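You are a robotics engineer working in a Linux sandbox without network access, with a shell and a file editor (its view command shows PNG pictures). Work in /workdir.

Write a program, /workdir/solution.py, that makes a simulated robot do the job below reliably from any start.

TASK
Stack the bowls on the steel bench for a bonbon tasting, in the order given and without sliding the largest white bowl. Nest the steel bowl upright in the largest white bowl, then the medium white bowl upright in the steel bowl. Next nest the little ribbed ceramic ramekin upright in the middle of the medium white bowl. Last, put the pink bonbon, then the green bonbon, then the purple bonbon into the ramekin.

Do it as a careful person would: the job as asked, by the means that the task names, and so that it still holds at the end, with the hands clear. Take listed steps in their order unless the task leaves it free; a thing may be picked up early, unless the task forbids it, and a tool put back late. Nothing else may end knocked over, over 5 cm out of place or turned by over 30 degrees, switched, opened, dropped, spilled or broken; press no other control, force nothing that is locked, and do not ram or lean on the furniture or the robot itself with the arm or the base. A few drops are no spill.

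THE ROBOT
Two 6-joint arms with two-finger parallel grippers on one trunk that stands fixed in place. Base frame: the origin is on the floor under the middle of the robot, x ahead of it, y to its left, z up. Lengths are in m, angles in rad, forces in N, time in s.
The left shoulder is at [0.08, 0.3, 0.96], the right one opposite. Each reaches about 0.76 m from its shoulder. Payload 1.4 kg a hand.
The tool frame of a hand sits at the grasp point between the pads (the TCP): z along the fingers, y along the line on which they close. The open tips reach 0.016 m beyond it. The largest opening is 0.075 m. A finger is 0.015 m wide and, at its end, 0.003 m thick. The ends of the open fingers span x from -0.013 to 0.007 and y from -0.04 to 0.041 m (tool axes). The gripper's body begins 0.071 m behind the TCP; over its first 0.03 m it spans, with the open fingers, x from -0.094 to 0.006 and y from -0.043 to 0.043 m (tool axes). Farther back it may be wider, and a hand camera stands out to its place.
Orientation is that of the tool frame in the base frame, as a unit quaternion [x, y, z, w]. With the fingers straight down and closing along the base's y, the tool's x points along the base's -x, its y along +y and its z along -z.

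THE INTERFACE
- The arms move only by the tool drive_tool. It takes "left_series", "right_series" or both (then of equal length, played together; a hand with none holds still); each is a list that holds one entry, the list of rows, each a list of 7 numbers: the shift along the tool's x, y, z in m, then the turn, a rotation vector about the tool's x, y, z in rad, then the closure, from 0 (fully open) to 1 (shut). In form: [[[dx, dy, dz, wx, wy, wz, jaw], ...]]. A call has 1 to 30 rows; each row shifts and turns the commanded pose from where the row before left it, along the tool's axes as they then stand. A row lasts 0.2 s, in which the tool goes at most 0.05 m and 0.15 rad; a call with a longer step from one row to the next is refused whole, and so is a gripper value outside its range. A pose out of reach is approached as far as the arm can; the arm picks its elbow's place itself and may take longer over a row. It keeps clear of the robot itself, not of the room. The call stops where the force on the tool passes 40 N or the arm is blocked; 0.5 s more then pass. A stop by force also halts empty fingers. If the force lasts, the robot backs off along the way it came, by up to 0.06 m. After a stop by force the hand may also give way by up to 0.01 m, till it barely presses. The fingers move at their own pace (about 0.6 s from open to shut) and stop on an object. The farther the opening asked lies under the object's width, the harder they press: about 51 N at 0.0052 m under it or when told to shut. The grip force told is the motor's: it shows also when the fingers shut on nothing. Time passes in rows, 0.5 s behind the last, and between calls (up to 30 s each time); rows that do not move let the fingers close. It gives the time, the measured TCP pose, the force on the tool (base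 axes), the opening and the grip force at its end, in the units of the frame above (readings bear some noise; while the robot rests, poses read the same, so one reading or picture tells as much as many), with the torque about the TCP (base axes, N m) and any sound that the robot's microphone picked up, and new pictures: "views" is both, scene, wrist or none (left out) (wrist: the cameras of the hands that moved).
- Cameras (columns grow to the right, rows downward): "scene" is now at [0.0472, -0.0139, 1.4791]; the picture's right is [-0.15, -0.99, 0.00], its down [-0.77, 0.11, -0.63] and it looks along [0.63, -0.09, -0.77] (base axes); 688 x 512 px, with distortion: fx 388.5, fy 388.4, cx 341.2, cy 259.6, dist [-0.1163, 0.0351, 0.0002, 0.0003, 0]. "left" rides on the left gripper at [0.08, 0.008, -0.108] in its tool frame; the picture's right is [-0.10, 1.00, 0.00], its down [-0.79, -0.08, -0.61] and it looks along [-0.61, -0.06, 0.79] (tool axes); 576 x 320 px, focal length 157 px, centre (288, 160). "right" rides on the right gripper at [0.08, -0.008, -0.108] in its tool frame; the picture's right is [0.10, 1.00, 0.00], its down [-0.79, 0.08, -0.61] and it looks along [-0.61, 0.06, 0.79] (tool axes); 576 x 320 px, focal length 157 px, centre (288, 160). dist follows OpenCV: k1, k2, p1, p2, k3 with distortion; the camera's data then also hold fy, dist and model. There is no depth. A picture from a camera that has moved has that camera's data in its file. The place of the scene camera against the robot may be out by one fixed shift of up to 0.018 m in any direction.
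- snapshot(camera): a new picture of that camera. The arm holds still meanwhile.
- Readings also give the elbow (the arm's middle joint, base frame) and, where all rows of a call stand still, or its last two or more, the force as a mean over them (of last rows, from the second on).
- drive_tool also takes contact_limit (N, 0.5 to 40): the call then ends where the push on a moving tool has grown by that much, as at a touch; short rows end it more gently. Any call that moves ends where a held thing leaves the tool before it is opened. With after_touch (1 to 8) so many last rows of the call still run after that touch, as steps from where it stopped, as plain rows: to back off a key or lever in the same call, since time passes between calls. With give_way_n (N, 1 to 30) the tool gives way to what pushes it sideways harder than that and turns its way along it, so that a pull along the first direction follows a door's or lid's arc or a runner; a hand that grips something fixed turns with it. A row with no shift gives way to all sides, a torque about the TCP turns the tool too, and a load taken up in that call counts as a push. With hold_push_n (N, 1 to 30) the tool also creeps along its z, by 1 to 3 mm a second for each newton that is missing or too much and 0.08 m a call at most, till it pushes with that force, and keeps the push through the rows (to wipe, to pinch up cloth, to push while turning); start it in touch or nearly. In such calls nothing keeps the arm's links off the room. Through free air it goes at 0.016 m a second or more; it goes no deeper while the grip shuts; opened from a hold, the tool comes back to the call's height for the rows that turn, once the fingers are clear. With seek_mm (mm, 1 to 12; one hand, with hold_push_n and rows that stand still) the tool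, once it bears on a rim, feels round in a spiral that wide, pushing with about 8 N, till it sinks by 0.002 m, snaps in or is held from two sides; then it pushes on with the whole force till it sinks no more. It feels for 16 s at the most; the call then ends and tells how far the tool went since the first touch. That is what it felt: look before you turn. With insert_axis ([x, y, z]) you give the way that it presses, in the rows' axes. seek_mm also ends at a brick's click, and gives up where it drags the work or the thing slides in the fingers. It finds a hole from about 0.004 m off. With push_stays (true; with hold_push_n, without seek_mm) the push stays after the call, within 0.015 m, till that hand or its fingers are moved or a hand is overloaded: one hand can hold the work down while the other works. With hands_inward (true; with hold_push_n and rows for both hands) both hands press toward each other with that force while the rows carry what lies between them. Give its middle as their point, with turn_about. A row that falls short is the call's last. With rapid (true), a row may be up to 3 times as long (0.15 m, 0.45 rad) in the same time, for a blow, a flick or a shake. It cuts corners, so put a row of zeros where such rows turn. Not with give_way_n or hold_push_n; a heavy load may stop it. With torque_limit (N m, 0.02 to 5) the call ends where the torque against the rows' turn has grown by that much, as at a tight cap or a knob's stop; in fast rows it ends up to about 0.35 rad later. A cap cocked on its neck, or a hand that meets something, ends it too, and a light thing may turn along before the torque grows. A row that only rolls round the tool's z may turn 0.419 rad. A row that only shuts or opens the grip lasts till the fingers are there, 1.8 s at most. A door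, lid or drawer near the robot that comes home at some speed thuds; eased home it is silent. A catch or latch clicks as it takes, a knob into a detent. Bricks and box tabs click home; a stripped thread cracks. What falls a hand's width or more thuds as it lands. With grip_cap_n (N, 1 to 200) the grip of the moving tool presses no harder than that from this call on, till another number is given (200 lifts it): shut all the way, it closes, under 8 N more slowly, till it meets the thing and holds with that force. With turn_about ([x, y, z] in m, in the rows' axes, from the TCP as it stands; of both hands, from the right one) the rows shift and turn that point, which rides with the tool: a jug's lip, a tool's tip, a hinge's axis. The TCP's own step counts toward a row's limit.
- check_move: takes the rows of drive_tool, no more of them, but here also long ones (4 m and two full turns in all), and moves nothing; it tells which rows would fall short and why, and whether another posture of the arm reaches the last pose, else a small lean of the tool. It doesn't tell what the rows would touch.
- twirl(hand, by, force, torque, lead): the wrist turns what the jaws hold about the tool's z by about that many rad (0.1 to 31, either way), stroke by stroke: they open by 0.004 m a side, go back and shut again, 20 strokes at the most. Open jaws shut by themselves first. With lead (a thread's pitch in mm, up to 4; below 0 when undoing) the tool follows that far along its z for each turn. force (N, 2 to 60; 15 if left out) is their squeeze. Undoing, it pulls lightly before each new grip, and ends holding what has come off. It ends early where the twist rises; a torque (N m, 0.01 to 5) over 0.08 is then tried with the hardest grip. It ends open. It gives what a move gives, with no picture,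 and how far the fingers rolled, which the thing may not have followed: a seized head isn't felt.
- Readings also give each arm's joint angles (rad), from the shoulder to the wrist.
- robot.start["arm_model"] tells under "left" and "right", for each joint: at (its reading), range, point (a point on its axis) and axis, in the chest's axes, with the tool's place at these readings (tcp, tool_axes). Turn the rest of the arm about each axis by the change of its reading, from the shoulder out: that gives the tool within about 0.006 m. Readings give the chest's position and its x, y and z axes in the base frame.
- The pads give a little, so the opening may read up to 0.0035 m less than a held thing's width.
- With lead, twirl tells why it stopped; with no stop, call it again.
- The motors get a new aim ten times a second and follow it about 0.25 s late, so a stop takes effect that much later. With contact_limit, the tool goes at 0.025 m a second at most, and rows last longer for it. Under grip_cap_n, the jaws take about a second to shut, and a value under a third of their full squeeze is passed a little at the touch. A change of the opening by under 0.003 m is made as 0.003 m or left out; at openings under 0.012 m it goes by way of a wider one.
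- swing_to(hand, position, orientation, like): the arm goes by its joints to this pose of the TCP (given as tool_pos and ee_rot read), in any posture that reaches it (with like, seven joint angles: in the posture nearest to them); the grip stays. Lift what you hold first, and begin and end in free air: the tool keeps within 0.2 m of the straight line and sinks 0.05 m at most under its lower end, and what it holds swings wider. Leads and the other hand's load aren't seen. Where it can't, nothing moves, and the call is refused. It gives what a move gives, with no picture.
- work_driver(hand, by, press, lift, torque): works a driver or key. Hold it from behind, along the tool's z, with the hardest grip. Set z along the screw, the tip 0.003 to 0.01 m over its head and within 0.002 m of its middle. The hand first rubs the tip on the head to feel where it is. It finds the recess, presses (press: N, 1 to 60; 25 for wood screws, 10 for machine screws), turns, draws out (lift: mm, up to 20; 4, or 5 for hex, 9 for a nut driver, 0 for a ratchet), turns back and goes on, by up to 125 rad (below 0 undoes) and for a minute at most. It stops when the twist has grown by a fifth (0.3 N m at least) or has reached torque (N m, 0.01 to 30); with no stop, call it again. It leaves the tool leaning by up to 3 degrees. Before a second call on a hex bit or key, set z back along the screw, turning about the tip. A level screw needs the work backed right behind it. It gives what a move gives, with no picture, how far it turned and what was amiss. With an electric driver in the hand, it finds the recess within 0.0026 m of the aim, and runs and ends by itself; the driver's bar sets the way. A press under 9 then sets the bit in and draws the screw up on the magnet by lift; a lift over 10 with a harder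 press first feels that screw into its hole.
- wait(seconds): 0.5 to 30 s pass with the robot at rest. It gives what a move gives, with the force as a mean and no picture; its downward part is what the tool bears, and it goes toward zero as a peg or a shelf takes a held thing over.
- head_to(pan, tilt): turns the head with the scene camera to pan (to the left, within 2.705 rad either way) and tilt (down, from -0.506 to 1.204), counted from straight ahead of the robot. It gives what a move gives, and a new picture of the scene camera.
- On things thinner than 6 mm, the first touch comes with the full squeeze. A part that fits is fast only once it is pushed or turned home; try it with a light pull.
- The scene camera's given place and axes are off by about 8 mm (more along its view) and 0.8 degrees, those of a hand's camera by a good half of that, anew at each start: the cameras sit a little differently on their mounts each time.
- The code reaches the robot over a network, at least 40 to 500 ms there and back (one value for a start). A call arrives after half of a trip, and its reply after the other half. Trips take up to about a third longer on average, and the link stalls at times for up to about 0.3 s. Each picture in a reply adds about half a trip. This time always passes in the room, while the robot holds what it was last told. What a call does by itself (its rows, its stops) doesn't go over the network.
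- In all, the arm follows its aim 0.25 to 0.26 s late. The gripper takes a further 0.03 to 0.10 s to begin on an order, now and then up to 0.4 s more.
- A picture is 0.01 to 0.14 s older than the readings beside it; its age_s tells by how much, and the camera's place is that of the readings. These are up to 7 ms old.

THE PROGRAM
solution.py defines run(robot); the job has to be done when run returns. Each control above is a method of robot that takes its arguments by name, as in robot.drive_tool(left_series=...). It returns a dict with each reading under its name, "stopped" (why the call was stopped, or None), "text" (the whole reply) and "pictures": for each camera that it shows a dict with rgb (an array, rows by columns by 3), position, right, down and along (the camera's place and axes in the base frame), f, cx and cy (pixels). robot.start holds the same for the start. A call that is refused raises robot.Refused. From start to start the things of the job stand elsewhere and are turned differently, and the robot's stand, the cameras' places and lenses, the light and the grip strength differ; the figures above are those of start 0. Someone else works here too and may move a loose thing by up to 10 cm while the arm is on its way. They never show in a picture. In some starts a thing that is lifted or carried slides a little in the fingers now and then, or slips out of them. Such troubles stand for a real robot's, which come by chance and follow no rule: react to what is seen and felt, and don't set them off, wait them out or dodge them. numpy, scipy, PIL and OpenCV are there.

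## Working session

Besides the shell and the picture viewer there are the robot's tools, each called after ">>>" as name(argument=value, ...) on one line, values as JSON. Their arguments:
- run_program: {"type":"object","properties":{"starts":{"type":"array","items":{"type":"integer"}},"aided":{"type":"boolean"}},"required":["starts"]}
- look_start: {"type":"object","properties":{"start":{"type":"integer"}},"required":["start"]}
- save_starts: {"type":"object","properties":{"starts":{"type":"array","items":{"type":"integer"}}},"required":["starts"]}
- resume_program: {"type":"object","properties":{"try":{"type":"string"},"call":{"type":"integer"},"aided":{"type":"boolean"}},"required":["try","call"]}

Start 0 reads:
time: 0.0
left_tool_pos: [0.3969, 0.2996, 0.8848]
left_ee_rot: [0.004, 1.0, 0.004, -0.001]
left_ft_force: [0.7, 0.3, 0.0]
left_ft_torque: [0.01, 0.01, 0.0]
left_opening: 0.075
left_gripper_force: 0.1
left_joint angles: [0.005, 0.468, 0.0, 1.627, 1.047, 1.578, -0.003]
left_elbow: [0.199, 0.2988, 1.1962]
right_tool_pos: [0.3472, -0.5139, 0.8863]
right_ee_rot: [0.002, 1.0, -0.007, 0.002]
right_ft_force: [-0.3, -0.6, 0.6]
right_ft_torque: [-0.02, 0.01, 0.0]
right_opening: 0.075
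right_gripper_force: 0.2
right_joint angles: [-0.569, 0.504, 0.0, 1.564, 1.063, 1.581, -0.567]
right_elbow: [0.1838, -0.3801, 1.1911]
chest position: [-0.0001, -0.0, 0.9599]
chest axes: [[1.0, 0.0, 0.0], [0.0, 1.0, 0.0], [0.0, 0.0, 1.0]]
head pan, tilt: [-0.148, 0.885]
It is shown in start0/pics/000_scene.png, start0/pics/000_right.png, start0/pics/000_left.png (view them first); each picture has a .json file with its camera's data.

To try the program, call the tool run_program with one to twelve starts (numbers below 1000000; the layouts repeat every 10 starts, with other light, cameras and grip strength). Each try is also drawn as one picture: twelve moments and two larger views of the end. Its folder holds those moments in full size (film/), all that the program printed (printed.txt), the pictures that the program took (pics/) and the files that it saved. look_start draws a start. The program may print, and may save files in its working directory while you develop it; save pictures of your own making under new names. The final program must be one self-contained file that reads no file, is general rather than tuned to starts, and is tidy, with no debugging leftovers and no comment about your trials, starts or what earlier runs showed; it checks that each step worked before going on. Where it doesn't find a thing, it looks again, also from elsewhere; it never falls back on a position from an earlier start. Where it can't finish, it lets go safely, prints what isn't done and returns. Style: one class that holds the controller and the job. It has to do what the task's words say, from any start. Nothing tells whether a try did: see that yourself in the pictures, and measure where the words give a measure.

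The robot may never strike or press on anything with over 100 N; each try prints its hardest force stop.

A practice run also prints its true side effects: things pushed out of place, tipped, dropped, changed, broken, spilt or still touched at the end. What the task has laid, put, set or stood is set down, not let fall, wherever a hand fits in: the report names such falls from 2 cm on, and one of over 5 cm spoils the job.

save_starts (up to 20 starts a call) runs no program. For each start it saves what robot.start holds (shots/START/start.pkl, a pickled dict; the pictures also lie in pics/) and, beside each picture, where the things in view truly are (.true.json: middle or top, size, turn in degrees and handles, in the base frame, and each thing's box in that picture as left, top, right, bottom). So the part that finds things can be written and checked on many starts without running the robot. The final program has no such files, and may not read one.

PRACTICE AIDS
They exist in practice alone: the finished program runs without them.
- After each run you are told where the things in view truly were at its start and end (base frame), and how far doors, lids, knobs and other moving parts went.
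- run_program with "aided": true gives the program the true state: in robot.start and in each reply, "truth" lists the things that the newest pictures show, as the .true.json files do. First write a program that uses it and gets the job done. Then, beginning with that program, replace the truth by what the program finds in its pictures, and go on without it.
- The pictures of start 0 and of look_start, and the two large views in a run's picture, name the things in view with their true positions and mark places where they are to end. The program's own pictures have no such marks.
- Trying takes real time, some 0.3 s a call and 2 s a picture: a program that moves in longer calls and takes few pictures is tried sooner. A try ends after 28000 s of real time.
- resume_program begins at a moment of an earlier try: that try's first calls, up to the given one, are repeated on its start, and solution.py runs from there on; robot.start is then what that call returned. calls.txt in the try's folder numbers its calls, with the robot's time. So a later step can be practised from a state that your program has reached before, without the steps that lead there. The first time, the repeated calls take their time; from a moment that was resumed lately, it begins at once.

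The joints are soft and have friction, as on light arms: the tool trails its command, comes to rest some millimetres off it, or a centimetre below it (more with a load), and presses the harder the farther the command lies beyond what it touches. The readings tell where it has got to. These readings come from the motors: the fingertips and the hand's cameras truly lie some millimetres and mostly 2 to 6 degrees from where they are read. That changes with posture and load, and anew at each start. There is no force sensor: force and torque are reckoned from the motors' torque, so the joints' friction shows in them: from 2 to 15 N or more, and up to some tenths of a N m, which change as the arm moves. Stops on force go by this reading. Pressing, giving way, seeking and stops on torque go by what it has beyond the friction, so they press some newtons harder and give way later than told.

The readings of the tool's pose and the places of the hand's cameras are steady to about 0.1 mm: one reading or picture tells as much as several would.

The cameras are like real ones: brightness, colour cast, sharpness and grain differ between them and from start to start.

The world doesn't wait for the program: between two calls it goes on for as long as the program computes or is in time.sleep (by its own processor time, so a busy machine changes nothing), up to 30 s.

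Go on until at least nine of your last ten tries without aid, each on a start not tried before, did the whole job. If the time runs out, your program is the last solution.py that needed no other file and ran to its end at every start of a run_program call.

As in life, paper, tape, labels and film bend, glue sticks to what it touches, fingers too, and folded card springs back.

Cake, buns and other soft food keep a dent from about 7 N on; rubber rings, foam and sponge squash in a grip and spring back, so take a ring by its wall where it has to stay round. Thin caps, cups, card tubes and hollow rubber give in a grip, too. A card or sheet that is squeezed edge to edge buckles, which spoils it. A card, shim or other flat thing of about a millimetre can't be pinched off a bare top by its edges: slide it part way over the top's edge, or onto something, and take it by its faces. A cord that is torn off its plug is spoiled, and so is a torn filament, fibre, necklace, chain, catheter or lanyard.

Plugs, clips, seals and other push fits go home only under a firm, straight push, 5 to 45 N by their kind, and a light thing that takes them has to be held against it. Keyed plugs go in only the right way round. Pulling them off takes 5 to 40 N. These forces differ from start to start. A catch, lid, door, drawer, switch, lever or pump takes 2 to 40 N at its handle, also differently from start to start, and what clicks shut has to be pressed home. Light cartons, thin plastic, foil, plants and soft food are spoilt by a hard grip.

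```bash
cd /workdir; ls -laR . | head -60; cat start0/pics/*.json; nproc; free -g; python3 -c "import numpy, scipy, cv2, PIL; print(numpy.__version__, scipy.__version__, cv2.__version__, PIL.__version__)"; python3 --version
```

```text
.:
total 16
drwxr-xr-x  4 agent agent 4096 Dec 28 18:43 .
drwxr-xr-x 22 root  root  4096 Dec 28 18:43 ..
drwxr-xr-x  2 agent agent 4096 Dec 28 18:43 pics
drwxr-xr-x  3 agent agent 4096 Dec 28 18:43 start0

./pics:
total 8
drwxr-xr-x 2 agent agent 4096 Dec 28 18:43 .
drwxr-xr-x 4 agent agent 4096 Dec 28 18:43 ..

./start0:
total 12
drwxr-xr-x 3 agent agent 4096 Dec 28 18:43 .
drwxr-xr-x 4 agent agent 4096 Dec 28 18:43 ..
drwxr-xr-x 2 agent agent 4096 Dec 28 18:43 pics

./start0/pics:
total 1064
drwxr-xr-x 2 agent agent   4096 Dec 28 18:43 .
drwxr-xr-x 3 agent agent   4096 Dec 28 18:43 ..
-rw-r--r-- 1 agent agent    198 Jan  1  1970 000_left.json
-rw-r--r-- 1 agent agent 266226 Jan  1  1970 000_left.png
-rw-r--r-- 1 agent agent    199 Jan  1  1970 000_right.json
-rw-r--r-- 1 agent agent 264385 Jan  1  1970 000_right.png
-rw-r--r-- 1 agent agent    277 Jan  1  1970 000_scene.json
-rw-r--r-- 1 agent agent 533538 Jan  1  1970 000_scene.png
{"position": [0.3166, 0.3068, 0.9923], "right": [0.1067, 0.9943, 0.0051], "down": [0.7867, -0.0876, 0.6111], "along": [0.608, -0.0612, -0.7915], "f": 157.4, "cx": 288.0, "cy": 160.0, "age_s": 0.036}{"position": [0.2668, -0.5201, 0.9947], "right": [-0.0939, 0.9955, -0.0155], "down": [0.7847, 0.0835, 0.6143], "along": [0.6128, 0.0455, -0.7889], "f": 157.4, "cx": 288.0, "cy": 160.0, "age_s": 0.04}{"position": [0.0472, -0.0139, 1.4791], "right": [-0.1479, -0.989, 0.0], "down": [-0.7658, 0.1145, -0.6328], "along": [0.6258, -0.0936, -0.7743], "f": 388.5, "cx": 341.2, "cy": 259.6, "fy": 388.4, "dist": [-0.1163, 0.0351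, 0.0002, 0.0003, 0], "model": "radial", "age_s": 0.041}2
               total        used        free      shared  buff/cache   available
Mem:               3           0           3           0           0           3
Swap:              0           0           0
2.3.5 1.16.1 4.12.0 12.3.0
Python 3.13.15
```

View /workdir/start0/pics/000_scene.png

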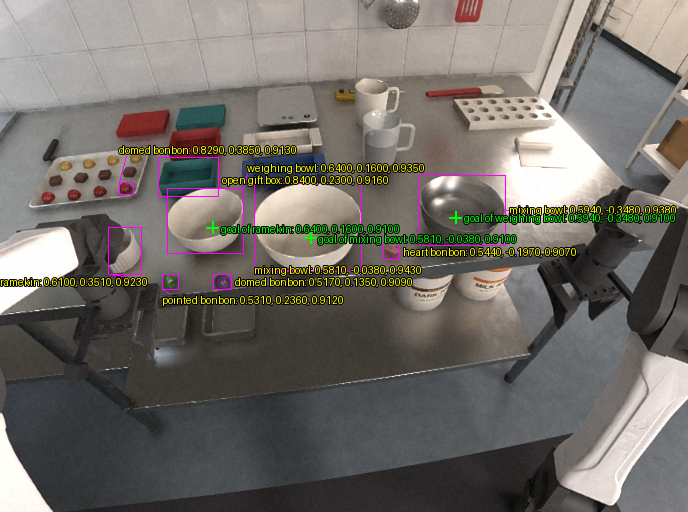

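View /workdir/start0/pics/000_right.png

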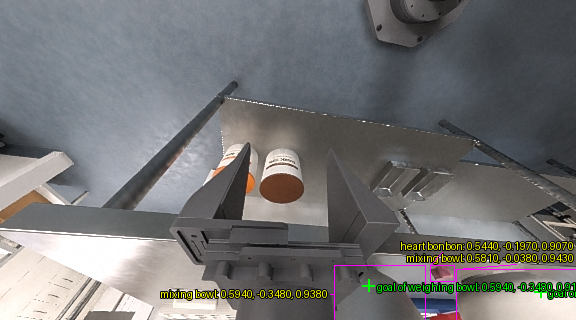

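View /workdir/start0/pics/000_left.png

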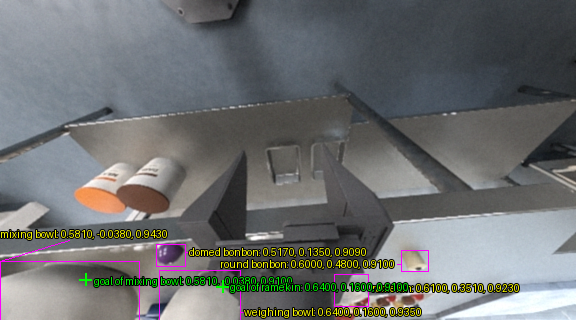

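>>> save_starts(starts=[0,1,2,3,4,5,6,7,8,9,10,11,12,13,14,15,16,17,18,19])

```text
shots/0: start.pkl, pics/000_scene.true.json, pics/000_right.true.json, pics/000_left.true.json
shots/1: start.pkl, pics/000_scene.true.json, pics/000_right.true.json, pics/000_left.true.json
shots/2: start.pkl, pics/000_scene.true.json, pics/000_right.true.json, pics/000_left.true.json
shots/3: start.pkl, pics/000_scene.true.json, pics/000_right.true.json, pics/000_left.true.json
shots/4: start.pkl, pics/000_scene.true.json, pics/000_right.true.json, pics/000_left.true.json
shots/5: start.pkl, pics/000_scene.true.json, pics/000_right.true.json, pics/000_left.true.json
shots/6: start.pkl, pics/000_scene.true.json, pics/000_right.true.json, pics/000_left.true.json
shots/7: start.pkl, pics/000_scene.true.json, pics/000_right.true.json, pics/000_left.true.json
shots/8: start.pkl, pics/000_scene.true.json, pics/000_right.true.json, pics/000_left.true.json
shots/9: start.pkl, pics/000_scene.true.json, pics/000_right.true.json, pics/000_left.true.json
shots/10: start.pkl, pics/000_scene.true.json, pics/000_right.true.json, pics/000_left.true.json
shots/11: start.pkl, pics/000_scene.true.json, pics/000_right.true.json, pics/000_left.true.json
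shots/12: start.pkl, pics/000_scene.true.json, pics/000_right.true.json, pics/000_left.true.json
shots/13: start.pkl, pics/000_scene.true.json, pics/000_right.true.json, pics/000_left.true.json
shots/14: start.pkl, pics/000_scene.true.json, pics/000_right.true.json, pics/000_left.true.json
shots/15: start.pkl, pics/000_scene.true.json, pics/000_right.true.json, pics/000_left.true.json
shots/16: start.pkl, pics/000_scene.true.json, pics/000_right.true.json, pics/000_left.true.json
shots/17: start.pkl, pics/000_scene.true.json, pics/000_right.true.json, pics/000_left.true.json
shots/18: start.pkl, pics/000_scene.true.json, pics/000_right.true.json, pics/000_left.true.json
shots/19: start.pkl, pics/000_scene.true.json, pics/000_right.true.json, pics/000_left.true.json
```

```bash
cd /workdir; ls -R shots/0; cat shots/0/pics/000_scene.true.json; echo; python3 -c "
import pickle
s=pickle.load(open('shots/0/start.pkl','rb'))
for k,v in s.items():
    if k=='pictures':
        for c,p in v.items(): print(c,{a:(b.shape if hasattr(b,'shape') and a=='rgb' else b) for a,b in p.items()})
    else: print(k,':',repr(v))
"
```

```text
shots/0:
pics
start.pkl

shots/0/pics:
000_left.json
000_left.png
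000_left.true.json
000_right.json
000_right.png
000_right.true.json
000_scene.json
000_scene.png
000_scene.true.json
{"time_s": 0.0, "things": [{"name": "mixing bowl", "centre": [0.594, -0.348, 0.938], "size": [0.17, 0.166, 0.076], "yaw": 139.0, "tilt": 0, "foot_top_z": [0.9, 0.976], "box": [419, 175, 505, 245]}, {"name": "mixing bowl", "centre": [0.581, -0.038, 0.943], "size": [0.2, 0.195, 0.086], "yaw": -171.0, "tilt": 0, "foot_top_z": [0.9, 0.986], "box": [254, 183, 361, 271]}, {"name": "weighing bowl", "centre": [0.64, 0.16, 0.935], "size": [0.15, 0.146, 0.071], "yaw": 0.0, "tilt": 0, "foot_top_z": [0.9, 0.971], "box": [167, 188, 243, 253]}, {"name": "ramekin", "centre": [0.61, 0.351, 0.923], "size": [0.09, 0.088, 0.046], "yaw": 132.0, "tilt": 0, "foot_top_z": [0.9, 0.946], "box": [108, 227, 141, 274]}, {"name": "heart bonbon", "centre": [0.544, -0.197, 0.907], "size": [0.032, 0.029, 0.015], "yaw": -180.0, "tilt": 0, "foot_top_z": [0.9, 0.915], "box": [383, 242, 399, 259]}, {"name": "pointed bonbon", "centre": [0.531, 0.236, 0.912], "size": [0.031, 0.031, 0.024], "yaw": -146.0, "tilt": 0, "foot_top_z": [0.9, 0.924], "box": [162, 274, 178, 289]}, {"name": "domed bonbon", "centre": [0.517, 0.135, 0.909], "size": [0.031, 0.031, 0.019], "yaw": -129.0, "tilt": 0, "foot_top_z": [0.9, 0.919], "box": [213, 274, 231, 289]}, {"name": "round bonbon", "centre": [0.6, 0.48, 0.91], "size": [0.027, 0.027, 0.02], "yaw": 0.0, "tilt": 0, "foot_top_z": [0.9, 0.92]}, {"name": "domed bonbon", "centre": [0.829, 0.385, 0.913], "size": [0.031, 0.031, 0.019], "yaw": -100.0, "tilt": 0, "foot_top_z": [0.904, 0.923], "box": [119, 182, 133, 194]}, {"name": "open gift box", "centre": [0.84, 0.23, 0.916], "size": [0.125, 0.09, 0.032], "yaw": -90.0, "tilt": 0, "foot_top_z": [0.9, 0.932], "box": [158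, 157, 218, 196]}]}
stopped : None
text : 'time: 0.0\nleft_tool_pos: [0.3969, 0.2996, 0.8848]\nleft_ee_rot: [0.004, 1.0, 0.004, -0.001]\nleft_ft_force: [0.7, 0.3, 0.0]\nleft_ft_torque: [0.01, 0.01, 0.0]\nleft_opening: 0.075\nleft_gripper_force: 0.1\nleft_joint angles: [0.005, 0.468, 0.0, 1.627, 1.047, 1.578, -0.003]\nleft_elbow: [0.199, 0.2988, 1.1962]\nright_tool_pos: [0.3472, -0.5139, 0.8863]\nright_ee_rot: [0.002, 1.0, -0.007, 0.002]\nright_ft_force: [-0.3, -0.6, 0.6]\nright_ft_torque: [-0.02, 0.01, 0.0]\nright_opening: 0.075\nright_gripper_force: 0.2\nright_joint angles: [-0.569, 0.504, 0.0, 1.564, 1.063, 1.581, -0.567]\nright_elbow: [0.1838, -0.3801, 1.1911]\nchest position: [-0.0001, -0.0, 0.9599]\nchest axes: [[1.0, 0.0, 0.0], [0.0, 1.0, 0.0], [0.0, 0.0, 1.0]]\nhead pan, tilt: [-0.148, 0.885]'
time : 0.0
left_tool_pos : [0.3969, 0.2996, 0.8848]
left_ee_rot : [0.004, 1.0, 0.004, -0.001]
left_ft_force : [0.7, 0.3, 0.0]
left_ft_torque : [0.01, 0.01, 0.0]
left_opening : 0.075
left_gripper_force : 0.1
left_joint angles : [0.005, 0.468, 0.0, 1.627, 1.047, 1.578, -0.003]
left_elbow : [0.199, 0.2988, 1.1962]
right_tool_pos : [0.3472, -0.5139, 0.8863]
right_ee_rot : [0.002, 1.0, -0.007, 0.002]
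right_ft_force : [-0.3, -0.6, 0.6]
right_ft_torque : [-0.02, 0.01, 0.0]
right_opening : 0.075
right_gripper_force : 0.2
right_joint angles : [-0.569, 0.504, 0.0, 1.564, 1.063, 1.581, -0.567]
right_elbow : [0.1838, -0.3801, 1.1911]
chest position : [-0.0001, -0.0, 0.9599]
chest axes : [[1.0, 0.0, 0.0], [0.0, 1.0, 0.0], [0.0, 0.0, 1.0]]
head pan, tilt : [-0.148, 0.885]
scene {'position': array([ 0.0472, -0.0139,  1.4791]), 'right': array([-0.1479, -0.989 ,  0.    ]), 'down': array([-0.7658,  0.1145, -0.6328]), 'along': array([ 0.6258, -0.0936, -0.7743]), 'f': 388.5, 'cx': 341.2, 'cy': 259.6, 'fy': 388.4, 'dist': array([-0.1163,  0.0351,  0.0002,  0.0003,  0.    ]), 'model': 'radial', 'age_s': 0.041, 'rgb': (512, 688, 3)}
right {'position': array([ 0.2668, -0.5201,  0.9947]), 'right': array([-0.0939,  0.9955, -0.0155]), 'down': array([0.7847, 0.0835, 0.6143]), 'along': array([ 0.6128,  0.0455, -0.7889]), 'f': 157.4, 'cx': 288.0, 'cy': 160.0, 'age_s': 0.04, 'rgb': (320, 576, 3)}
left {'position': array([0.3166, 0.3068, 0.9923]), 'right': array([0.1067, 0.9943, 0.0051]), 'down': array([ 0.7867, -0.0876,  0.6111]), 'along': array([ 0.608 , -0.0612, -0.7915]), 'f': 157.4, 'cx': 288.0, 'cy': 160.0, 'age_s': 0.036, 'rgb': (320, 576, 3)}
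arm_model : {'left': {'at': [0.00454, 0.46757, 0.0, 1.62752, 1.04772, 1.57725, -0.00384], 'range': [[-2.58309, 3.01942], [-1.53589, 2.05949], [0.0, 0.0], [0.03491, 3.05433], [-1.53589, 1.53589], [0.03491, 3.10669], [-2.05949, 2.05949]], 'point': [[0.06, 0.3, -0.0409], [0.08, 0.2999, 0.0], [0.08, 0.2999, 0.0], [0.199, 0.2994, 0.2357], [0.4411, 0.2983, 0.1649], [0.4805, 0.2981, 0.0909], [0.441, 0.2985, 0.0556]], 'axis': [[0.0, 0.0, -1.0], [0.0045, 1.0, 0.0], [0.0, 0.0, 0.0], [0.0045, 1.0, 0.0], [0.0045, 1.0, 0.0], [1.0, -0.0045, -0.0013], [0.0012, -0.0065, 1.0]], 'slides': [False, False, False, False, False, False, False], 'tcp': [0.3968, 0.2997, -0.0753], 'tool_axes': [[-1.0, 0.0083, 0.0013], [0.0083, 0.9999, 0.0065], [-0.0012, 0.0065, -1.0]]}, 'right': {'at': [-0.56968, 0.50492, 0.0, 1.56364, 1.06221, 1.5804, -0.56706], 'range': [[-2.58309, 3.01942], [-1.53589, 2.05949], [0.0, 0.0], [0.03491, 3.05433], [-1.53589, 1.53589], [0.03491, 3.10669], [-2.05949, 2.05949]], 'point': [[0.06, -0.3, -0.0409], [0.0769, -0.3108, 0.0], [0.0769, -0.3108, 0.0], [0.1844, -0.3796, 0.2311], [0.3898, -0.5112, 0.1668], [0.4237, -0.5329, 0.0933], [0.3906, -0.5121, 0.0575]], 'axis': [[0.0, 0.0, 1.0], [0.5393, 0.8421, 0.0], [0.0, 0.0, 0.0], [0.5393, 0.8421, 0.0], [0.5393, 0.8421, 0.0], [-0.8421, 0.5393, -0.0108], [0.0039, -0.014, -0.9999]], 'slides': [False, False, False, False, False, False, False], 'tcp': [0.3471, -0.5138, -0.0736], 'tool_axes': [[-1.0, 0.0026, -0.004], [0.0027, 0.9999, -0.0139], [0.0039, -0.014, -0.9999]]}}
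```

```bash
cd /workdir; python3 -c "
import pickle,cv2,numpy as np
ims=[]
for i in range(10):
    s=pickle.load(open(f'shots/{i}/start.pkl','rb'))
    ims.append(s['pictures']['scene']['rgb'][:,:,::-1])
for j in range(3):
    g=ims[4*j:4*j+4]
    while len(g)<4: g.append(np.zeros_like(ims[0]))
    cv2.imwrite(f'/tmp/m{j}.png',np.vstack([np.hstack(g[:2]),np.hstack(g[2:])]))
"
```

```text
(no output)
```

View /tmp/m0.png

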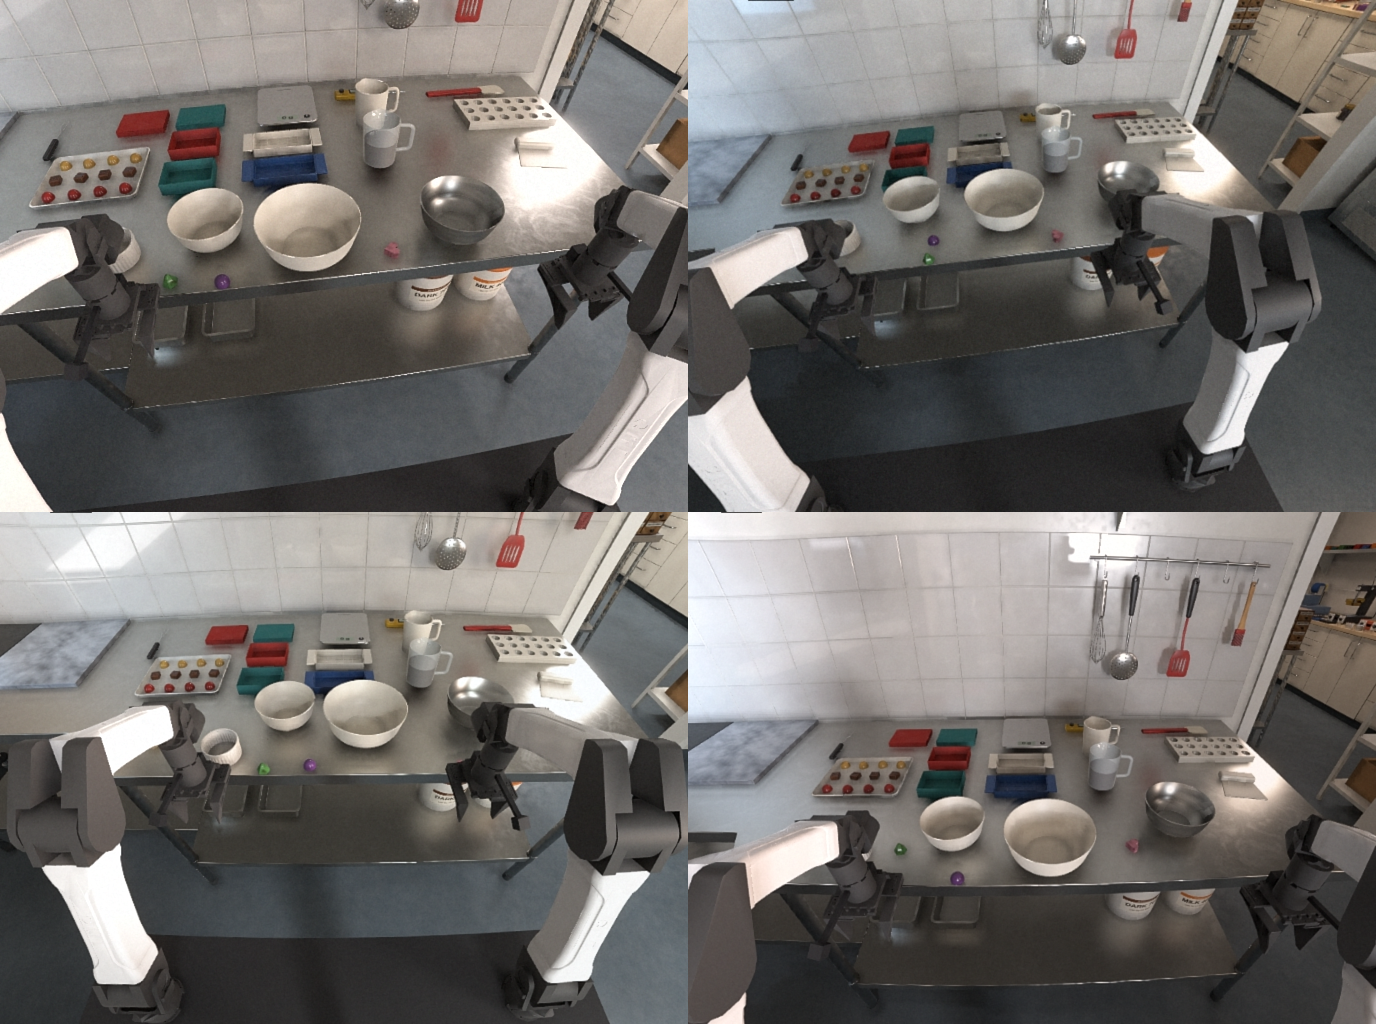

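View /tmp/m1.png

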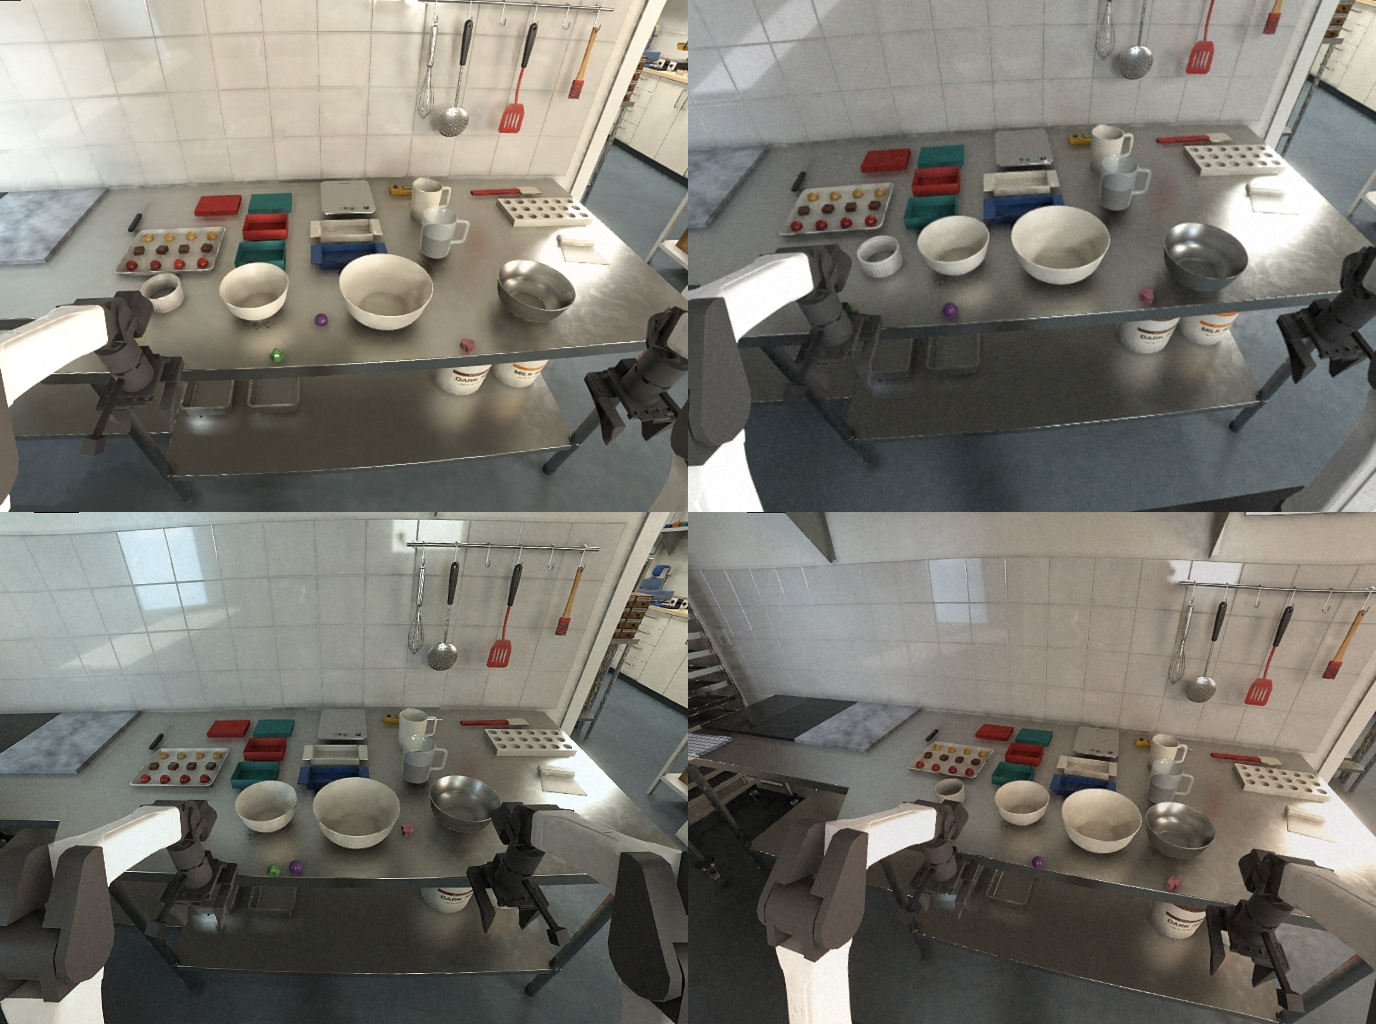

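View /tmp/m2.png

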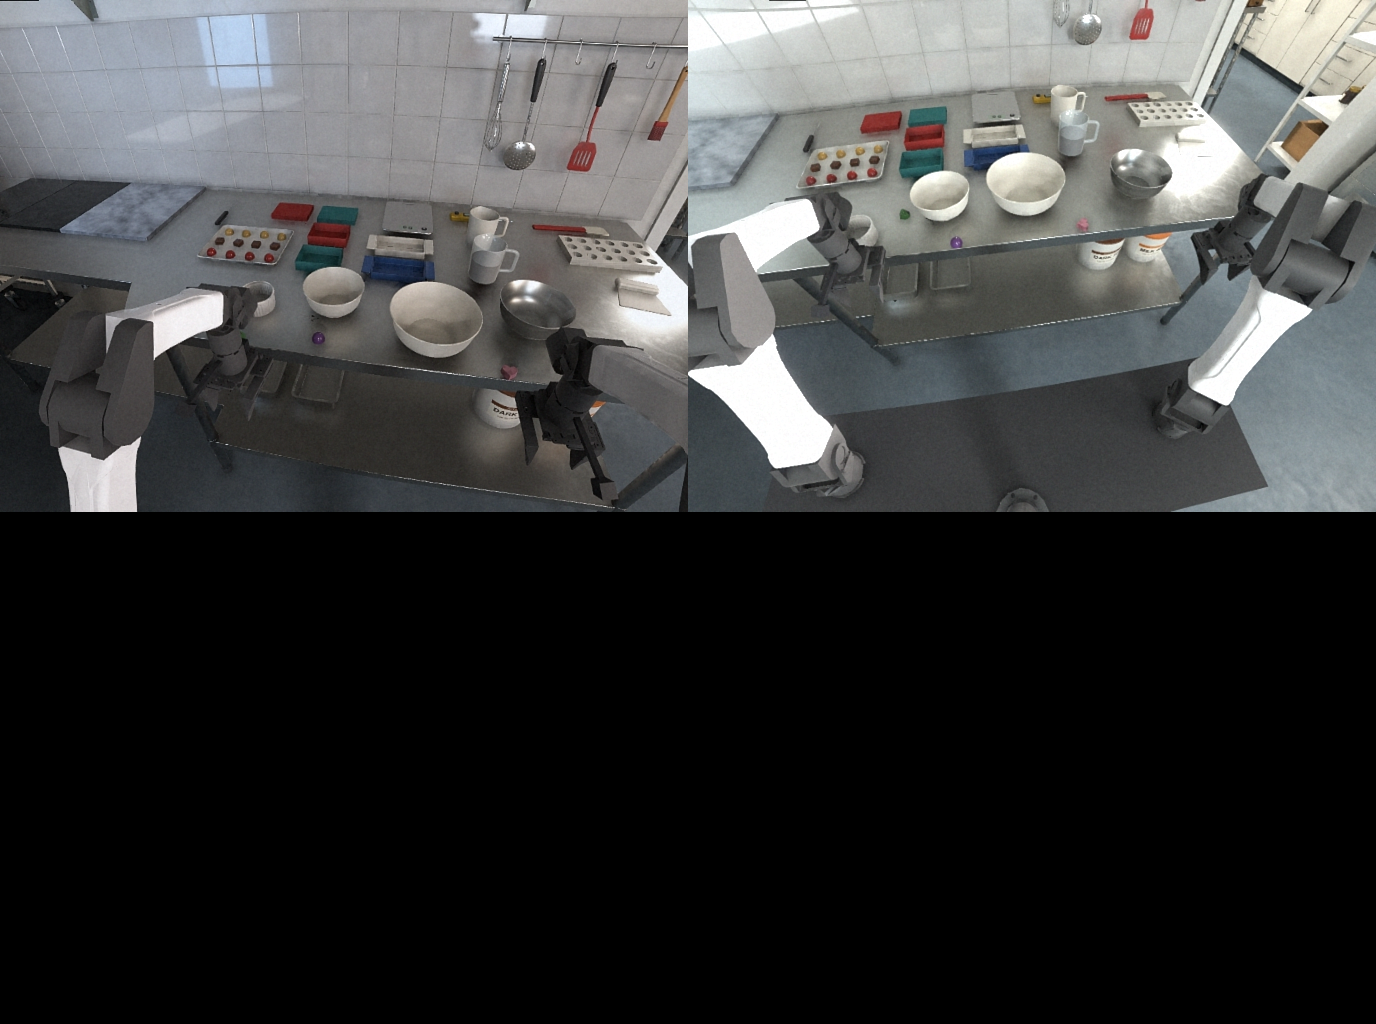

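```bash
cd /workdir; python3 -c "
import pickle,json
for i in range(20):
    s=pickle.load(open(f'shots/{i}/start.pkl','rb'))
    print('==',i,'L',s['left_tool_pos'],'R',s['right_tool_pos'],'head',s['head pan, tilt'],'chest',s['chest position'], s['pictures']['scene']['f'], s['pictures']['left']['f'])
    if i>=12: continue
    for t in json.load(open(f'shots/{i}/pics/000_scene.true.json'))['things']:
        print('   ',t['name'],t['centre'],t['size'],t['yaw'],t['foot_top_z'],'box' in t)
"
```

```text
== 0 L [0.3969, 0.2996, 0.8848] R [0.3472, -0.5139, 0.8863] head [-0.148, 0.885] chest [-0.0001, -0.0, 0.9599] 388.5 157.4
    mixing bowl [0.594, -0.348, 0.938] [0.17, 0.166, 0.076] 139.0 [0.9, 0.976] True
    mixing bowl [0.581, -0.038, 0.943] [0.2, 0.195, 0.086] -171.0 [0.9, 0.986] True
    weighing bowl [0.64, 0.16, 0.935] [0.15, 0.146, 0.071] 0.0 [0.9, 0.971] True
    ramekin [0.61, 0.351, 0.923] [0.09, 0.088, 0.046] 132.0 [0.9, 0.946] True
    heart bonbon [0.544, -0.197, 0.907] [0.032, 0.029, 0.015] -180.0 [0.9, 0.915] True
    pointed bonbon [0.531, 0.236, 0.912] [0.031, 0.031, 0.024] -146.0 [0.9, 0.924] True
    domed bonbon [0.517, 0.135, 0.909] [0.031, 0.031, 0.019] -129.0 [0.9, 0.919] True
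    round bonbon [0.6, 0.48, 0.91] [0.027, 0.027, 0.02] 0.0 [0.9, 0.92] False
    domed bonbon [0.829, 0.385, 0.913] [0.031, 0.031, 0.019] -100.0 [0.904, 0.923] True
    open gift box [0.84, 0.23, 0.916] [0.125, 0.09, 0.032] -90.0 [0.9, 0.932] True
== 1 L [0.398, 0.2997, 0.8872] R [0.3948, -0.2974, 0.8858] head [-0.143, 0.883] chest [-0.0, 0.0, 0.9599] 315.3 157.4
    mixing bowl [0.711, -0.399, 0.938] [0.17, 0.166, 0.076] -163.0 [0.9, 0.976] True
    mixing bowl [0.69, -0.06, 0.943] [0.2, 0.195, 0.086] 0.0 [0.9, 0.986] True
    weighing bowl [0.746, 0.182, 0.935] [0.15, 0.146, 0.071] 87.0 [0.9, 0.971] True
    ramekin [0.657, 0.369, 0.923] [0.09, 0.088, 0.046] -126.0 [0.9, 0.946] True
    heart bonbon [0.59, -0.182, 0.907] [0.032, 0.029, 0.015] 0.0 [0.9, 0.915] True
    pointed bonbon [0.566, 0.141, 0.912] [0.031, 0.031, 0.024] -48.0 [0.9, 0.924] True
    domed bonbon [0.627, 0.132, 0.909] [0.031, 0.031, 0.019] 29.0 [0.9, 0.919] True
    round bonbon [0.65, 0.48, 0.91] [0.027, 0.027, 0.02] 0.0 [0.9, 0.92] False
== 2 L [0.3987, 0.3032, 0.8844] R [0.3975, -0.2976, 0.8841] head [-0.023, 0.901] chest [-0.0003, 0.0001, 0.96] 322.8 157.4
    mixing bowl [0.687, -0.357, 0.938] [0.17, 0.166, 0.076] 92.0 [0.9, 0.976] True
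    mixing bowl [0.64, -0.06, 0.943] [0.2, 0.195, 0.086] 0.0 [0.9, 0.986] True
    weighing bowl [0.685, 0.137, 0.935] [0.15, 0.146, 0.071] -83.0 [0.9, 0.971] True
    ramekin [0.565, 0.283, 0.923] [0.09, 0.088, 0.046] 87.0 [0.9, 0.946] True
    heart bonbon [0.515, -0.287, 0.907] [0.032, 0.029, 0.015] -93.0 [0.9, 0.915] False
    pointed bonbon [0.516, 0.179, 0.912] [0.031, 0.031, 0.024] 179.0 [0.9, 0.924] True
    domed bonbon [0.527, 0.072, 0.909] [0.031, 0.031, 0.019] 162.0 [0.9, 0.919] True
    round bonbon [0.6, 0.48, 0.91] [0.027, 0.027, 0.02] 0.0 [0.9, 0.92] False
    domed bonbon [0.829, 0.385, 0.913] [0.031, 0.031, 0.019] -100.0 [0.904, 0.923] True
    open gift box [0.84, 0.23, 0.916] [0.125, 0.09, 0.032] -90.0 [0.9, 0.932] True
== 3 L [0.3947, 0.2991, 0.8883] R [0.3457, -0.5159, 0.8871] head [-0.023, 0.611] chest [-0.0002, 0.0001, 0.96] 333.5 157.4
    mixing bowl [0.675, -0.392, 0.938] [0.17, 0.166, 0.076] 83.0 [0.9, 0.976] True
    mixing bowl [0.584, -0.062, 0.943] [0.2, 0.195, 0.086] 102.0 [0.9, 0.986] True
    weighing bowl [0.64, 0.16, 0.935] [0.15, 0.146, 0.071] 0.0 [0.9, 0.971] True
    ramekin [0.587, 0.397, 0.923] [0.09, 0.088, 0.046] -20.0 [0.9, 0.946] True
    heart bonbon [0.601, -0.262, 0.907] [0.032, 0.029, 0.015] 163.0 [0.9, 0.915] True
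    pointed bonbon [0.599, 0.286, 0.912] [0.031, 0.031, 0.024] 10.0 [0.9, 0.924] True
    domed bonbon [0.518, 0.139, 0.909] [0.031, 0.031, 0.019] 81.0 [0.9, 0.919] True
    round bonbon [0.6, 0.48, 0.91] [0.027, 0.027, 0.02] 0.0 [0.9, 0.92] False
    domed bonbon [0.829, 0.385, 0.913] [0.031, 0.031, 0.019] -100.0 [0.904, 0.923] True
== 4 L [0.3942, 0.2976, 0.8897] R [0.3102, -0.5529, 0.8871] head [-0.068, 0.67] chest [-0.0001, -0.0, 0.9601] 369.1 157.4
    mixing bowl [0.625, -0.5, 0.938] [0.17, 0.166, 0.076] 163.0 [0.9, 0.976] True
    mixing bowl [0.64, -0.16, 0.943] [0.2, 0.195, 0.086] 0.0 [0.9, 0.986] True
    weighing bowl [0.668, 0.123, 0.935] [0.15, 0.146, 0.071] 118.0 [0.9, 0.971] True
    ramekin [0.7, 0.347, 0.923] [0.09, 0.088, 0.046] -85.0 [0.9, 0.946] True
    heart bonbon [0.521, -0.322, 0.907] [0.032, 0.029, 0.015] 30.0 [0.9, 0.915] True
    pointed bonbon [0.526, 0.072, 0.912] [0.031, 0.031, 0.024] 126.0 [0.9, 0.924] True
    domed bonbon [0.616, -0.02, 0.909] [0.031, 0.031, 0.019] 172.0 [0.9, 0.919] True
    domed bonbon [0.829, 0.285, 0.913] [0.031, 0.031, 0.019] -100.0 [0.904, 0.923] True
    domed bonbon [0.828, 0.347, 0.913] [0.031, 0.031, 0.019] -105.0 [0.904, 0.923] True
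    domed bonbon [0.826, 0.411, 0.913] [0.031, 0.031, 0.019] -92.0 [0.904, 0.923] True
== 5 L [0.398, 0.3006, 0.8868] R [0.3305, -0.5328, 0.8867] head [-0.087, 0.78] chest [0.0, -0.0001, 0.96] 391.5 157.4
    mixing bowl [0.582, -0.401, 0.938] [0.17, 0.166, 0.076] -88.0 [0.9, 0.976] True
    mixing bowl [0.64, -0.11, 0.943] [0.2, 0.195, 0.086] 0.0 [0.9, 0.986] True
    weighing bowl [0.67, 0.11, 0.935] [0.15, 0.146, 0.071] -167.0 [0.9, 0.971] True
    ramekin [0.678, 0.277, 0.923] [0.09, 0.088, 0.046] 56.0 [0.9, 0.946] True
    heart bonbon [0.531, -0.272, 0.907] [0.032, 0.029, 0.015] 165.0 [0.9, 0.915] True
    pointed bonbon [0.545, 0.321, 0.912] [0.031, 0.031, 0.024] 10.0 [0.9, 0.924] True
    domed bonbon [0.533, 0.119, 0.909] [0.031, 0.031, 0.019] -101.0 [0.9, 0.919] True
    round bonbon [0.6, 0.43, 0.91] [0.027, 0.027, 0.02] 0.0 [0.9, 0.92] False
    domed bonbon [0.829, 0.335, 0.913] [0.031, 0.031, 0.019] -100.0 [0.904, 0.923] True
    domed bonbon [0.828, 0.397, 0.913] [0.031, 0.031, 0.019] -105.0 [0.904, 0.923] True
== 6 L [0.3996, 0.2991, 0.8853] R [0.3976, -0.2998, 0.8843] head [0.045, 0.637] chest [0.0, 0.0, 0.96] 331.4 157.4
    mixing bowl [0.677, -0.273, 0.938] [0.17, 0.166, 0.076] -109.0 [0.9, 0.976] True
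    mixing bowl [0.64, -0.01, 0.943] [0.2, 0.195, 0.086] 0.0 [0.9, 0.986] True
    weighing bowl [0.67, 0.207, 0.935] [0.15, 0.146, 0.071] 66.0 [0.9, 0.971] True
    ramekin [0.61, 0.399, 0.923] [0.09, 0.088, 0.046] 179.0 [0.9, 0.946] False
    heart bonbon [0.633, -0.135, 0.907] [0.032, 0.029, 0.015] 0.0 [0.9, 0.915] True
    pointed bonbon [0.513, 0.17, 0.912] [0.031, 0.031, 0.024] 179.0 [0.9, 0.924] True
    domed bonbon [0.525, 0.124, 0.909] [0.031, 0.031, 0.019] -177.0 [0.9, 0.919] True
    round bonbon [0.6, 0.53, 0.91] [0.027, 0.027, 0.02] 0.0 [0.9, 0.92] False
    open gift box [0.84, 0.28, 0.916] [0.125, 0.09, 0.032] -90.0 [0.9, 0.932] True
== 7 L [0.3957, 0.2994, 0.8859] R [0.398, -0.3004, 0.8846] head [0.255, 0.597] chest [-0.0, 0.0001, 0.96] 317.8 157.4
    mixing bowl [0.707, -0.208, 0.938] [0.17, 0.166, 0.076] -89.0 [0.9, 0.976] True
    mixing bowl [0.69, -0.01, 0.943] [0.2, 0.195, 0.086] 0.0 [0.9, 0.986] True
    weighing bowl [0.722, 0.205, 0.935] [0.15, 0.146, 0.071] -177.0 [0.9, 0.971] True
    ramekin [0.74, 0.437, 0.923] [0.09, 0.088, 0.046] -65.0 [0.9, 0.946] True
    heart bonbon [0.575, -0.195, 0.907] [0.032, 0.029, 0.015] 100.0 [0.9, 0.915] True
    domed bonbon [0.565, 0.123, 0.909] [0.031, 0.031, 0.019] -16.0 [0.9, 0.919] True
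    round bonbon [0.65, 0.53, 0.91] [0.027, 0.027, 0.02] 0.0 [0.9, 0.92] False
== 8 L [0.3983, 0.2995, 0.8855] R [0.3939, -0.303, 0.8846] head [0.166, 0.604] chest [0.0001, -0.0, 0.96] 356.7 157.4
    mixing bowl [0.722, -0.327, 0.938] [0.17, 0.166, 0.076] -11.0 [0.9, 0.976] True
    mixing bowl [0.647, -0.088, 0.943] [0.2, 0.195, 0.086] 173.0 [0.9, 0.986] True
    weighing bowl [0.713, 0.152, 0.935] [0.15, 0.146, 0.071] -87.0 [0.9, 0.971] True
    ramekin [0.682, 0.343, 0.923] [0.09, 0.088, 0.046] 148.0 [0.9, 0.946] True
    heart bonbon [0.562, -0.251, 0.907] [0.032, 0.029, 0.015] -98.0 [0.9, 0.915] True
    pointed bonbon [0.568, 0.348, 0.912] [0.031, 0.031, 0.024] -4.0 [0.9, 0.924] True
    domed bonbon [0.598, 0.166, 0.909] [0.031, 0.031, 0.019] -124.0 [0.9, 0.919] True
    round bonbon [0.65, 0.48, 0.91] [0.027, 0.027, 0.02] 0.0 [0.9, 0.92] False
== 9 L [0.3972, 0.3001, 0.8852] R [0.3278, -0.5356, 0.8863] head [-0.157, 0.946] chest [0.0001, 0.0001, 0.9601] 305.5 157.4
    mixing bowl [0.648, -0.429, 0.938] [0.17, 0.166, 0.076] -72.0 [0.9, 0.976] True
    mixing bowl [0.64, -0.11, 0.943] [0.2, 0.195, 0.086] 0.0 [0.9, 0.986] True
    weighing bowl [0.64, 0.11, 0.935] [0.15, 0.146, 0.071] 0.0 [0.9, 0.971] True
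    ramekin [0.567, 0.324, 0.923] [0.09, 0.088, 0.046] 75.0 [0.9, 0.946] True
    heart bonbon [0.524, -0.238, 0.907] [0.032, 0.029, 0.015] 177.0 [0.9, 0.915] True
    pointed bonbon [0.634, 0.218, 0.912] [0.031, 0.031, 0.024] -79.0 [0.9, 0.924] True
    domed bonbon [0.517, 0.081, 0.909] [0.031, 0.031, 0.019] -146.0 [0.9, 0.919] True
    round bonbon [0.6, 0.43, 0.91] [0.027, 0.027, 0.02] 0.0 [0.9, 0.92] False
    domed bonbon [0.829, 0.335, 0.913] [0.031, 0.031, 0.019] -100.0 [0.904, 0.923] True
    domed bonbon [0.828, 0.397, 0.913] [0.031, 0.031, 0.019] -105.0 [0.904, 0.923] True
== 10 L [0.3969, 0.3025, 0.8853] R [0.347, -0.5136, 0.8861] head [-0.045, 0.969] chest [0.0001, -0.0002, 0.9599] 295.2 157.4
    mixing bowl [0.594, -0.348, 0.938] [0.17, 0.166, 0.076] 139.0 [0.9, 0.976] True
    mixing bowl [0.581, -0.038, 0.943] [0.2, 0.195, 0.086] -171.0 [0.9, 0.986] True
    weighing bowl [0.64, 0.16, 0.935] [0.15, 0.146, 0.071] 0.0 [0.9, 0.971] True
    ramekin [0.61, 0.351, 0.923] [0.09, 0.088, 0.046] 132.0 [0.9, 0.946] True
    heart bonbon [0.544, -0.197, 0.907] [0.032, 0.029, 0.015] -180.0 [0.9, 0.915] True
    pointed bonbon [0.531, 0.236, 0.912] [0.031, 0.031, 0.024] -146.0 [0.9, 0.924] True
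    domed bonbon [0.517, 0.135, 0.909] [0.031, 0.031, 0.019] -129.0 [0.9, 0.919] True
    round bonbon [0.6, 0.48, 0.91] [0.027, 0.027, 0.02] 0.0 [0.9, 0.92] False
    domed bonbon [0.829, 0.385, 0.913] [0.031, 0.031, 0.019] -100.0 [0.904, 0.923] True
    open gift box [0.84, 0.23, 0.916] [0.125, 0.09, 0.032] -90.0 [0.9, 0.932] True
== 11 L [0.3983, 0.3019, 0.8861] R [0.3942, -0.2969, 0.8847] head [0.122, 0.726] chest [-0.0, -0.0002, 0.9601] 308.7 157.4
    mixing bowl [0.711, -0.399, 0.938] [0.17, 0.166, 0.076] -163.0 [0.9, 0.976] True
    mixing bowl [0.69, -0.06, 0.943] [0.2, 0.195, 0.086] 0.0 [0.9, 0.986] True
    weighing bowl [0.746, 0.182, 0.935] [0.15, 0.146, 0.071] 87.0 [0.9, 0.971] True
    ramekin [0.657, 0.369, 0.923] [0.09, 0.088, 0.046] -126.0 [0.9, 0.946] True
    heart bonbon [0.59, -0.182, 0.907] [0.032, 0.029, 0.015] 0.0 [0.9, 0.915] True
    pointed bonbon [0.566, 0.141, 0.912] [0.031, 0.031, 0.024] -48.0 [0.9, 0.924] True
    domed bonbon [0.627, 0.132, 0.909] [0.031, 0.031, 0.019] 29.0 [0.9, 0.919] True
    round bonbon [0.65, 0.48, 0.91] [0.027, 0.027, 0.02] 0.0 [0.9, 0.92] False
== 12 L [0.3991, 0.3002, 0.8847] R [0.3978, -0.2978, 0.8841] head [0.0, 0.827] chest [-0.0, 0.0002, 0.96] 369.9 157.4
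== 13 L [0.3941, 0.2972, 0.8875] R [0.3458, -0.5157, 0.8867] head [0.012, 0.803] chest [-0.0, 0.0001, 0.96] 388.8 157.4
== 14 L [0.3937, 0.2993, 0.8884] R [0.3115, -0.5512, 0.8859] head [-0.093, 0.838] chest [0.0, 0.0001, 0.9601] 294.0 157.4
== 15 L [0.3983, 0.3031, 0.8863] R [0.3303, -0.5324, 0.8862] head [0.009, 0.838] chest [0.0001, -0.0, 0.96] 391.9 157.4
== 16 L [0.3992, 0.2994, 0.8849] R [0.3975, -0.2968, 0.8845] head [-0.009, 0.724] chest [-0.0002, 0.0001, 0.96] 395.5 157.4
== 17 L [0.395, 0.301, 0.8858] R [0.3979, -0.3004, 0.8847] head [-0.009, 0.822] chest [-0.0, -0.0001, 0.96] 321.4 157.4
== 18 L [0.3984, 0.2995, 0.8857] R [0.3942, -0.3028, 0.8845] head [-0.063, 0.836] chest [-0.0003, 0.0001, 0.9599] 377.8 157.4
== 19 L [0.3979, 0.3015, 0.8852] R [0.3276, -0.5358, 0.8862] head [-0.033, 0.63] chest [0.0, 0.0001, 0.96] 394.9 157.4
```

```bash
mkdir -p /workdir/dev && cd /workdir/dev && cat > kin.py <<'EOF'
import numpy as np
from scipy.spatial.transform import Rotation as Rot
def unit(v): 
    v=np.asarray(v,float); return v/np.linalg.norm(v,axis=-1,keepdims=True)
def fk_model(m,q,chest=(0,0,0.96)):
    R=np.eye(3);t=np.zeros(3);pts=[];axs=[]
    for a,p,ax,qq in zip(m['at'],m['point'],m['axis'],q):
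        ax=np.array(ax,float);p=np.array(p,float)
        pts.append(R@p+t+chest);axs.append(R@ax)
        if np.linalg.norm(ax)<.5: continue
        Ri=Rot.from_rotvec(unit(ax)*(qq-a)).as_matrix()
        t=t+R@(p-Ri@p);R=R@Ri
    return R@np.array(m['tcp'])+t+chest, R@np.array(m['tool_axes']).T, np.array(pts), np.array(axs)
if __name__=='__main__':
    import pickle
    np.set_printoptions(precision=4,suppress=True)
    for i in (0,4,7):
        s=pickle.load(open(f'../shots/{i}/start.pkl','rb'))
        for h in ('left','right'):
            m=s['arm_model'][h]
            p,R,pts,axs=fk_model(m,[0,0,0,0,0,np.pi/2,0])
            print(i,h,'tcp',p);print(R.T);print(np.hstack([pts,axs]))
            break
    m=s['arm_model']['right']
    p,R,pts,axs=fk_model(m,[0,0,0,0,0,np.pi/2,0]);print(p,R.T,np.hstack([pts,axs]),sep='\n')
EOF
python3 kin.py; cd /workdir; python3 -c "
import pickle,cv2,numpy as np
s=pickle.load(open('shots/2/start.pkl','rb'))
a=s['pictures']['scene']['rgb'][170:340,420:560,::-1]
s=pickle.load(open('shots/8/start.pkl','rb'))
b=s['pictures']['scene']['rgb'][330:500,500:640,::-1]
g=lambda x:(255*(x/255.)**0.55).astype(np.uint8)
cv2.imwrite('/tmp/a.png',cv2.resize(g(np.hstack([a,b])),None,fx=4,fy=4,interpolation=cv2.INTER_CUBIC))
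"
```

```text
0 left tcp [0.0641 0.3    1.7093]
[[ 1.     -0.     -0.0001]
 [ 0.      1.     -0.0001]
 [ 0.      0.      1.    ]]
[[ 0.06    0.3     0.9191  0.      0.     -1.    ]
 [ 0.08    0.3     0.96   -0.      1.      0.    ]
 [ 0.08    0.3     0.96    0.      0.      0.    ]
 [ 0.08    0.3     1.224  -0.      1.     -0.    ]
 [ 0.0201  0.3     1.4691 -0.      1.     -0.    ]
 [-0.0194  0.3     1.543  -1.     -0.      0.0001]
 [ 0.0201  0.3     1.5784 -0.     -0.     -1.    ]]
4 left tcp [0.0639 0.3    1.7093]
[[ 1.      0.0001 -0.    ]
 [-0.      1.      0.0001]
 [ 0.0001 -0.0001  1.    ]]
[[ 0.06    0.3     0.9191  0.      0.     -1.    ]
 [ 0.08    0.3     0.96   -0.0001  1.      0.    ]
 [ 0.08    0.3     0.96    0.      0.      0.    ]
 [ 0.08    0.3     1.2239 -0.0001  1.     -0.    ]
 [ 0.0199  0.3     1.4689 -0.0001  1.      0.    ]
 [-0.0196  0.3     1.5429 -1.     -0.0001  0.    ]
 [ 0.0199  0.3     1.5782 -0.0001  0.0001 -1.    ]]
7 left tcp [0.0641 0.3    1.7093]
[[ 1.      0.      0.0001]
 [-0.0001  1.      0.0001]
 [-0.     -0.      1.    ]]
[[ 0.06    0.3     0.9191  0.      0.     -1.    ]
 [ 0.08    0.3     0.96    0.      1.      0.    ]
 [ 0.08    0.3     0.96    0.      0.      0.    ]
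 [ 0.08    0.3     1.224   0.      1.     -0.    ]
 [ 0.0201  0.2999  1.4691  0.      1.     -0.    ]
 [-0.0194  0.3001  1.5431 -1.      0.     -0.0001]
 [ 0.0201  0.3     1.5784  0.      0.     -1.    ]]
[ 0.0641 -0.3     1.7094]
[[ 1.      0.0001 -0.0001]
 [-0.      1.      0.0001]
 [ 0.0001 -0.0001  1.    ]]
[[ 0.06   -0.3     0.9191  0.      0.      1.    ]
 [ 0.08   -0.3     0.96   -0.      1.      0.    ]
 [ 0.08   -0.3     0.96    0.      0.      0.    ]
 [ 0.08   -0.2999  1.224  -0.      1.      0.    ]
 [ 0.02   -0.3     1.469  -0.      1.     -0.    ]
 [-0.0194 -0.3     1.5431  1.      0.     -0.0002]
 [ 0.0201 -0.3     1.5783  0.0001 -0.0001  1.    ]]
```

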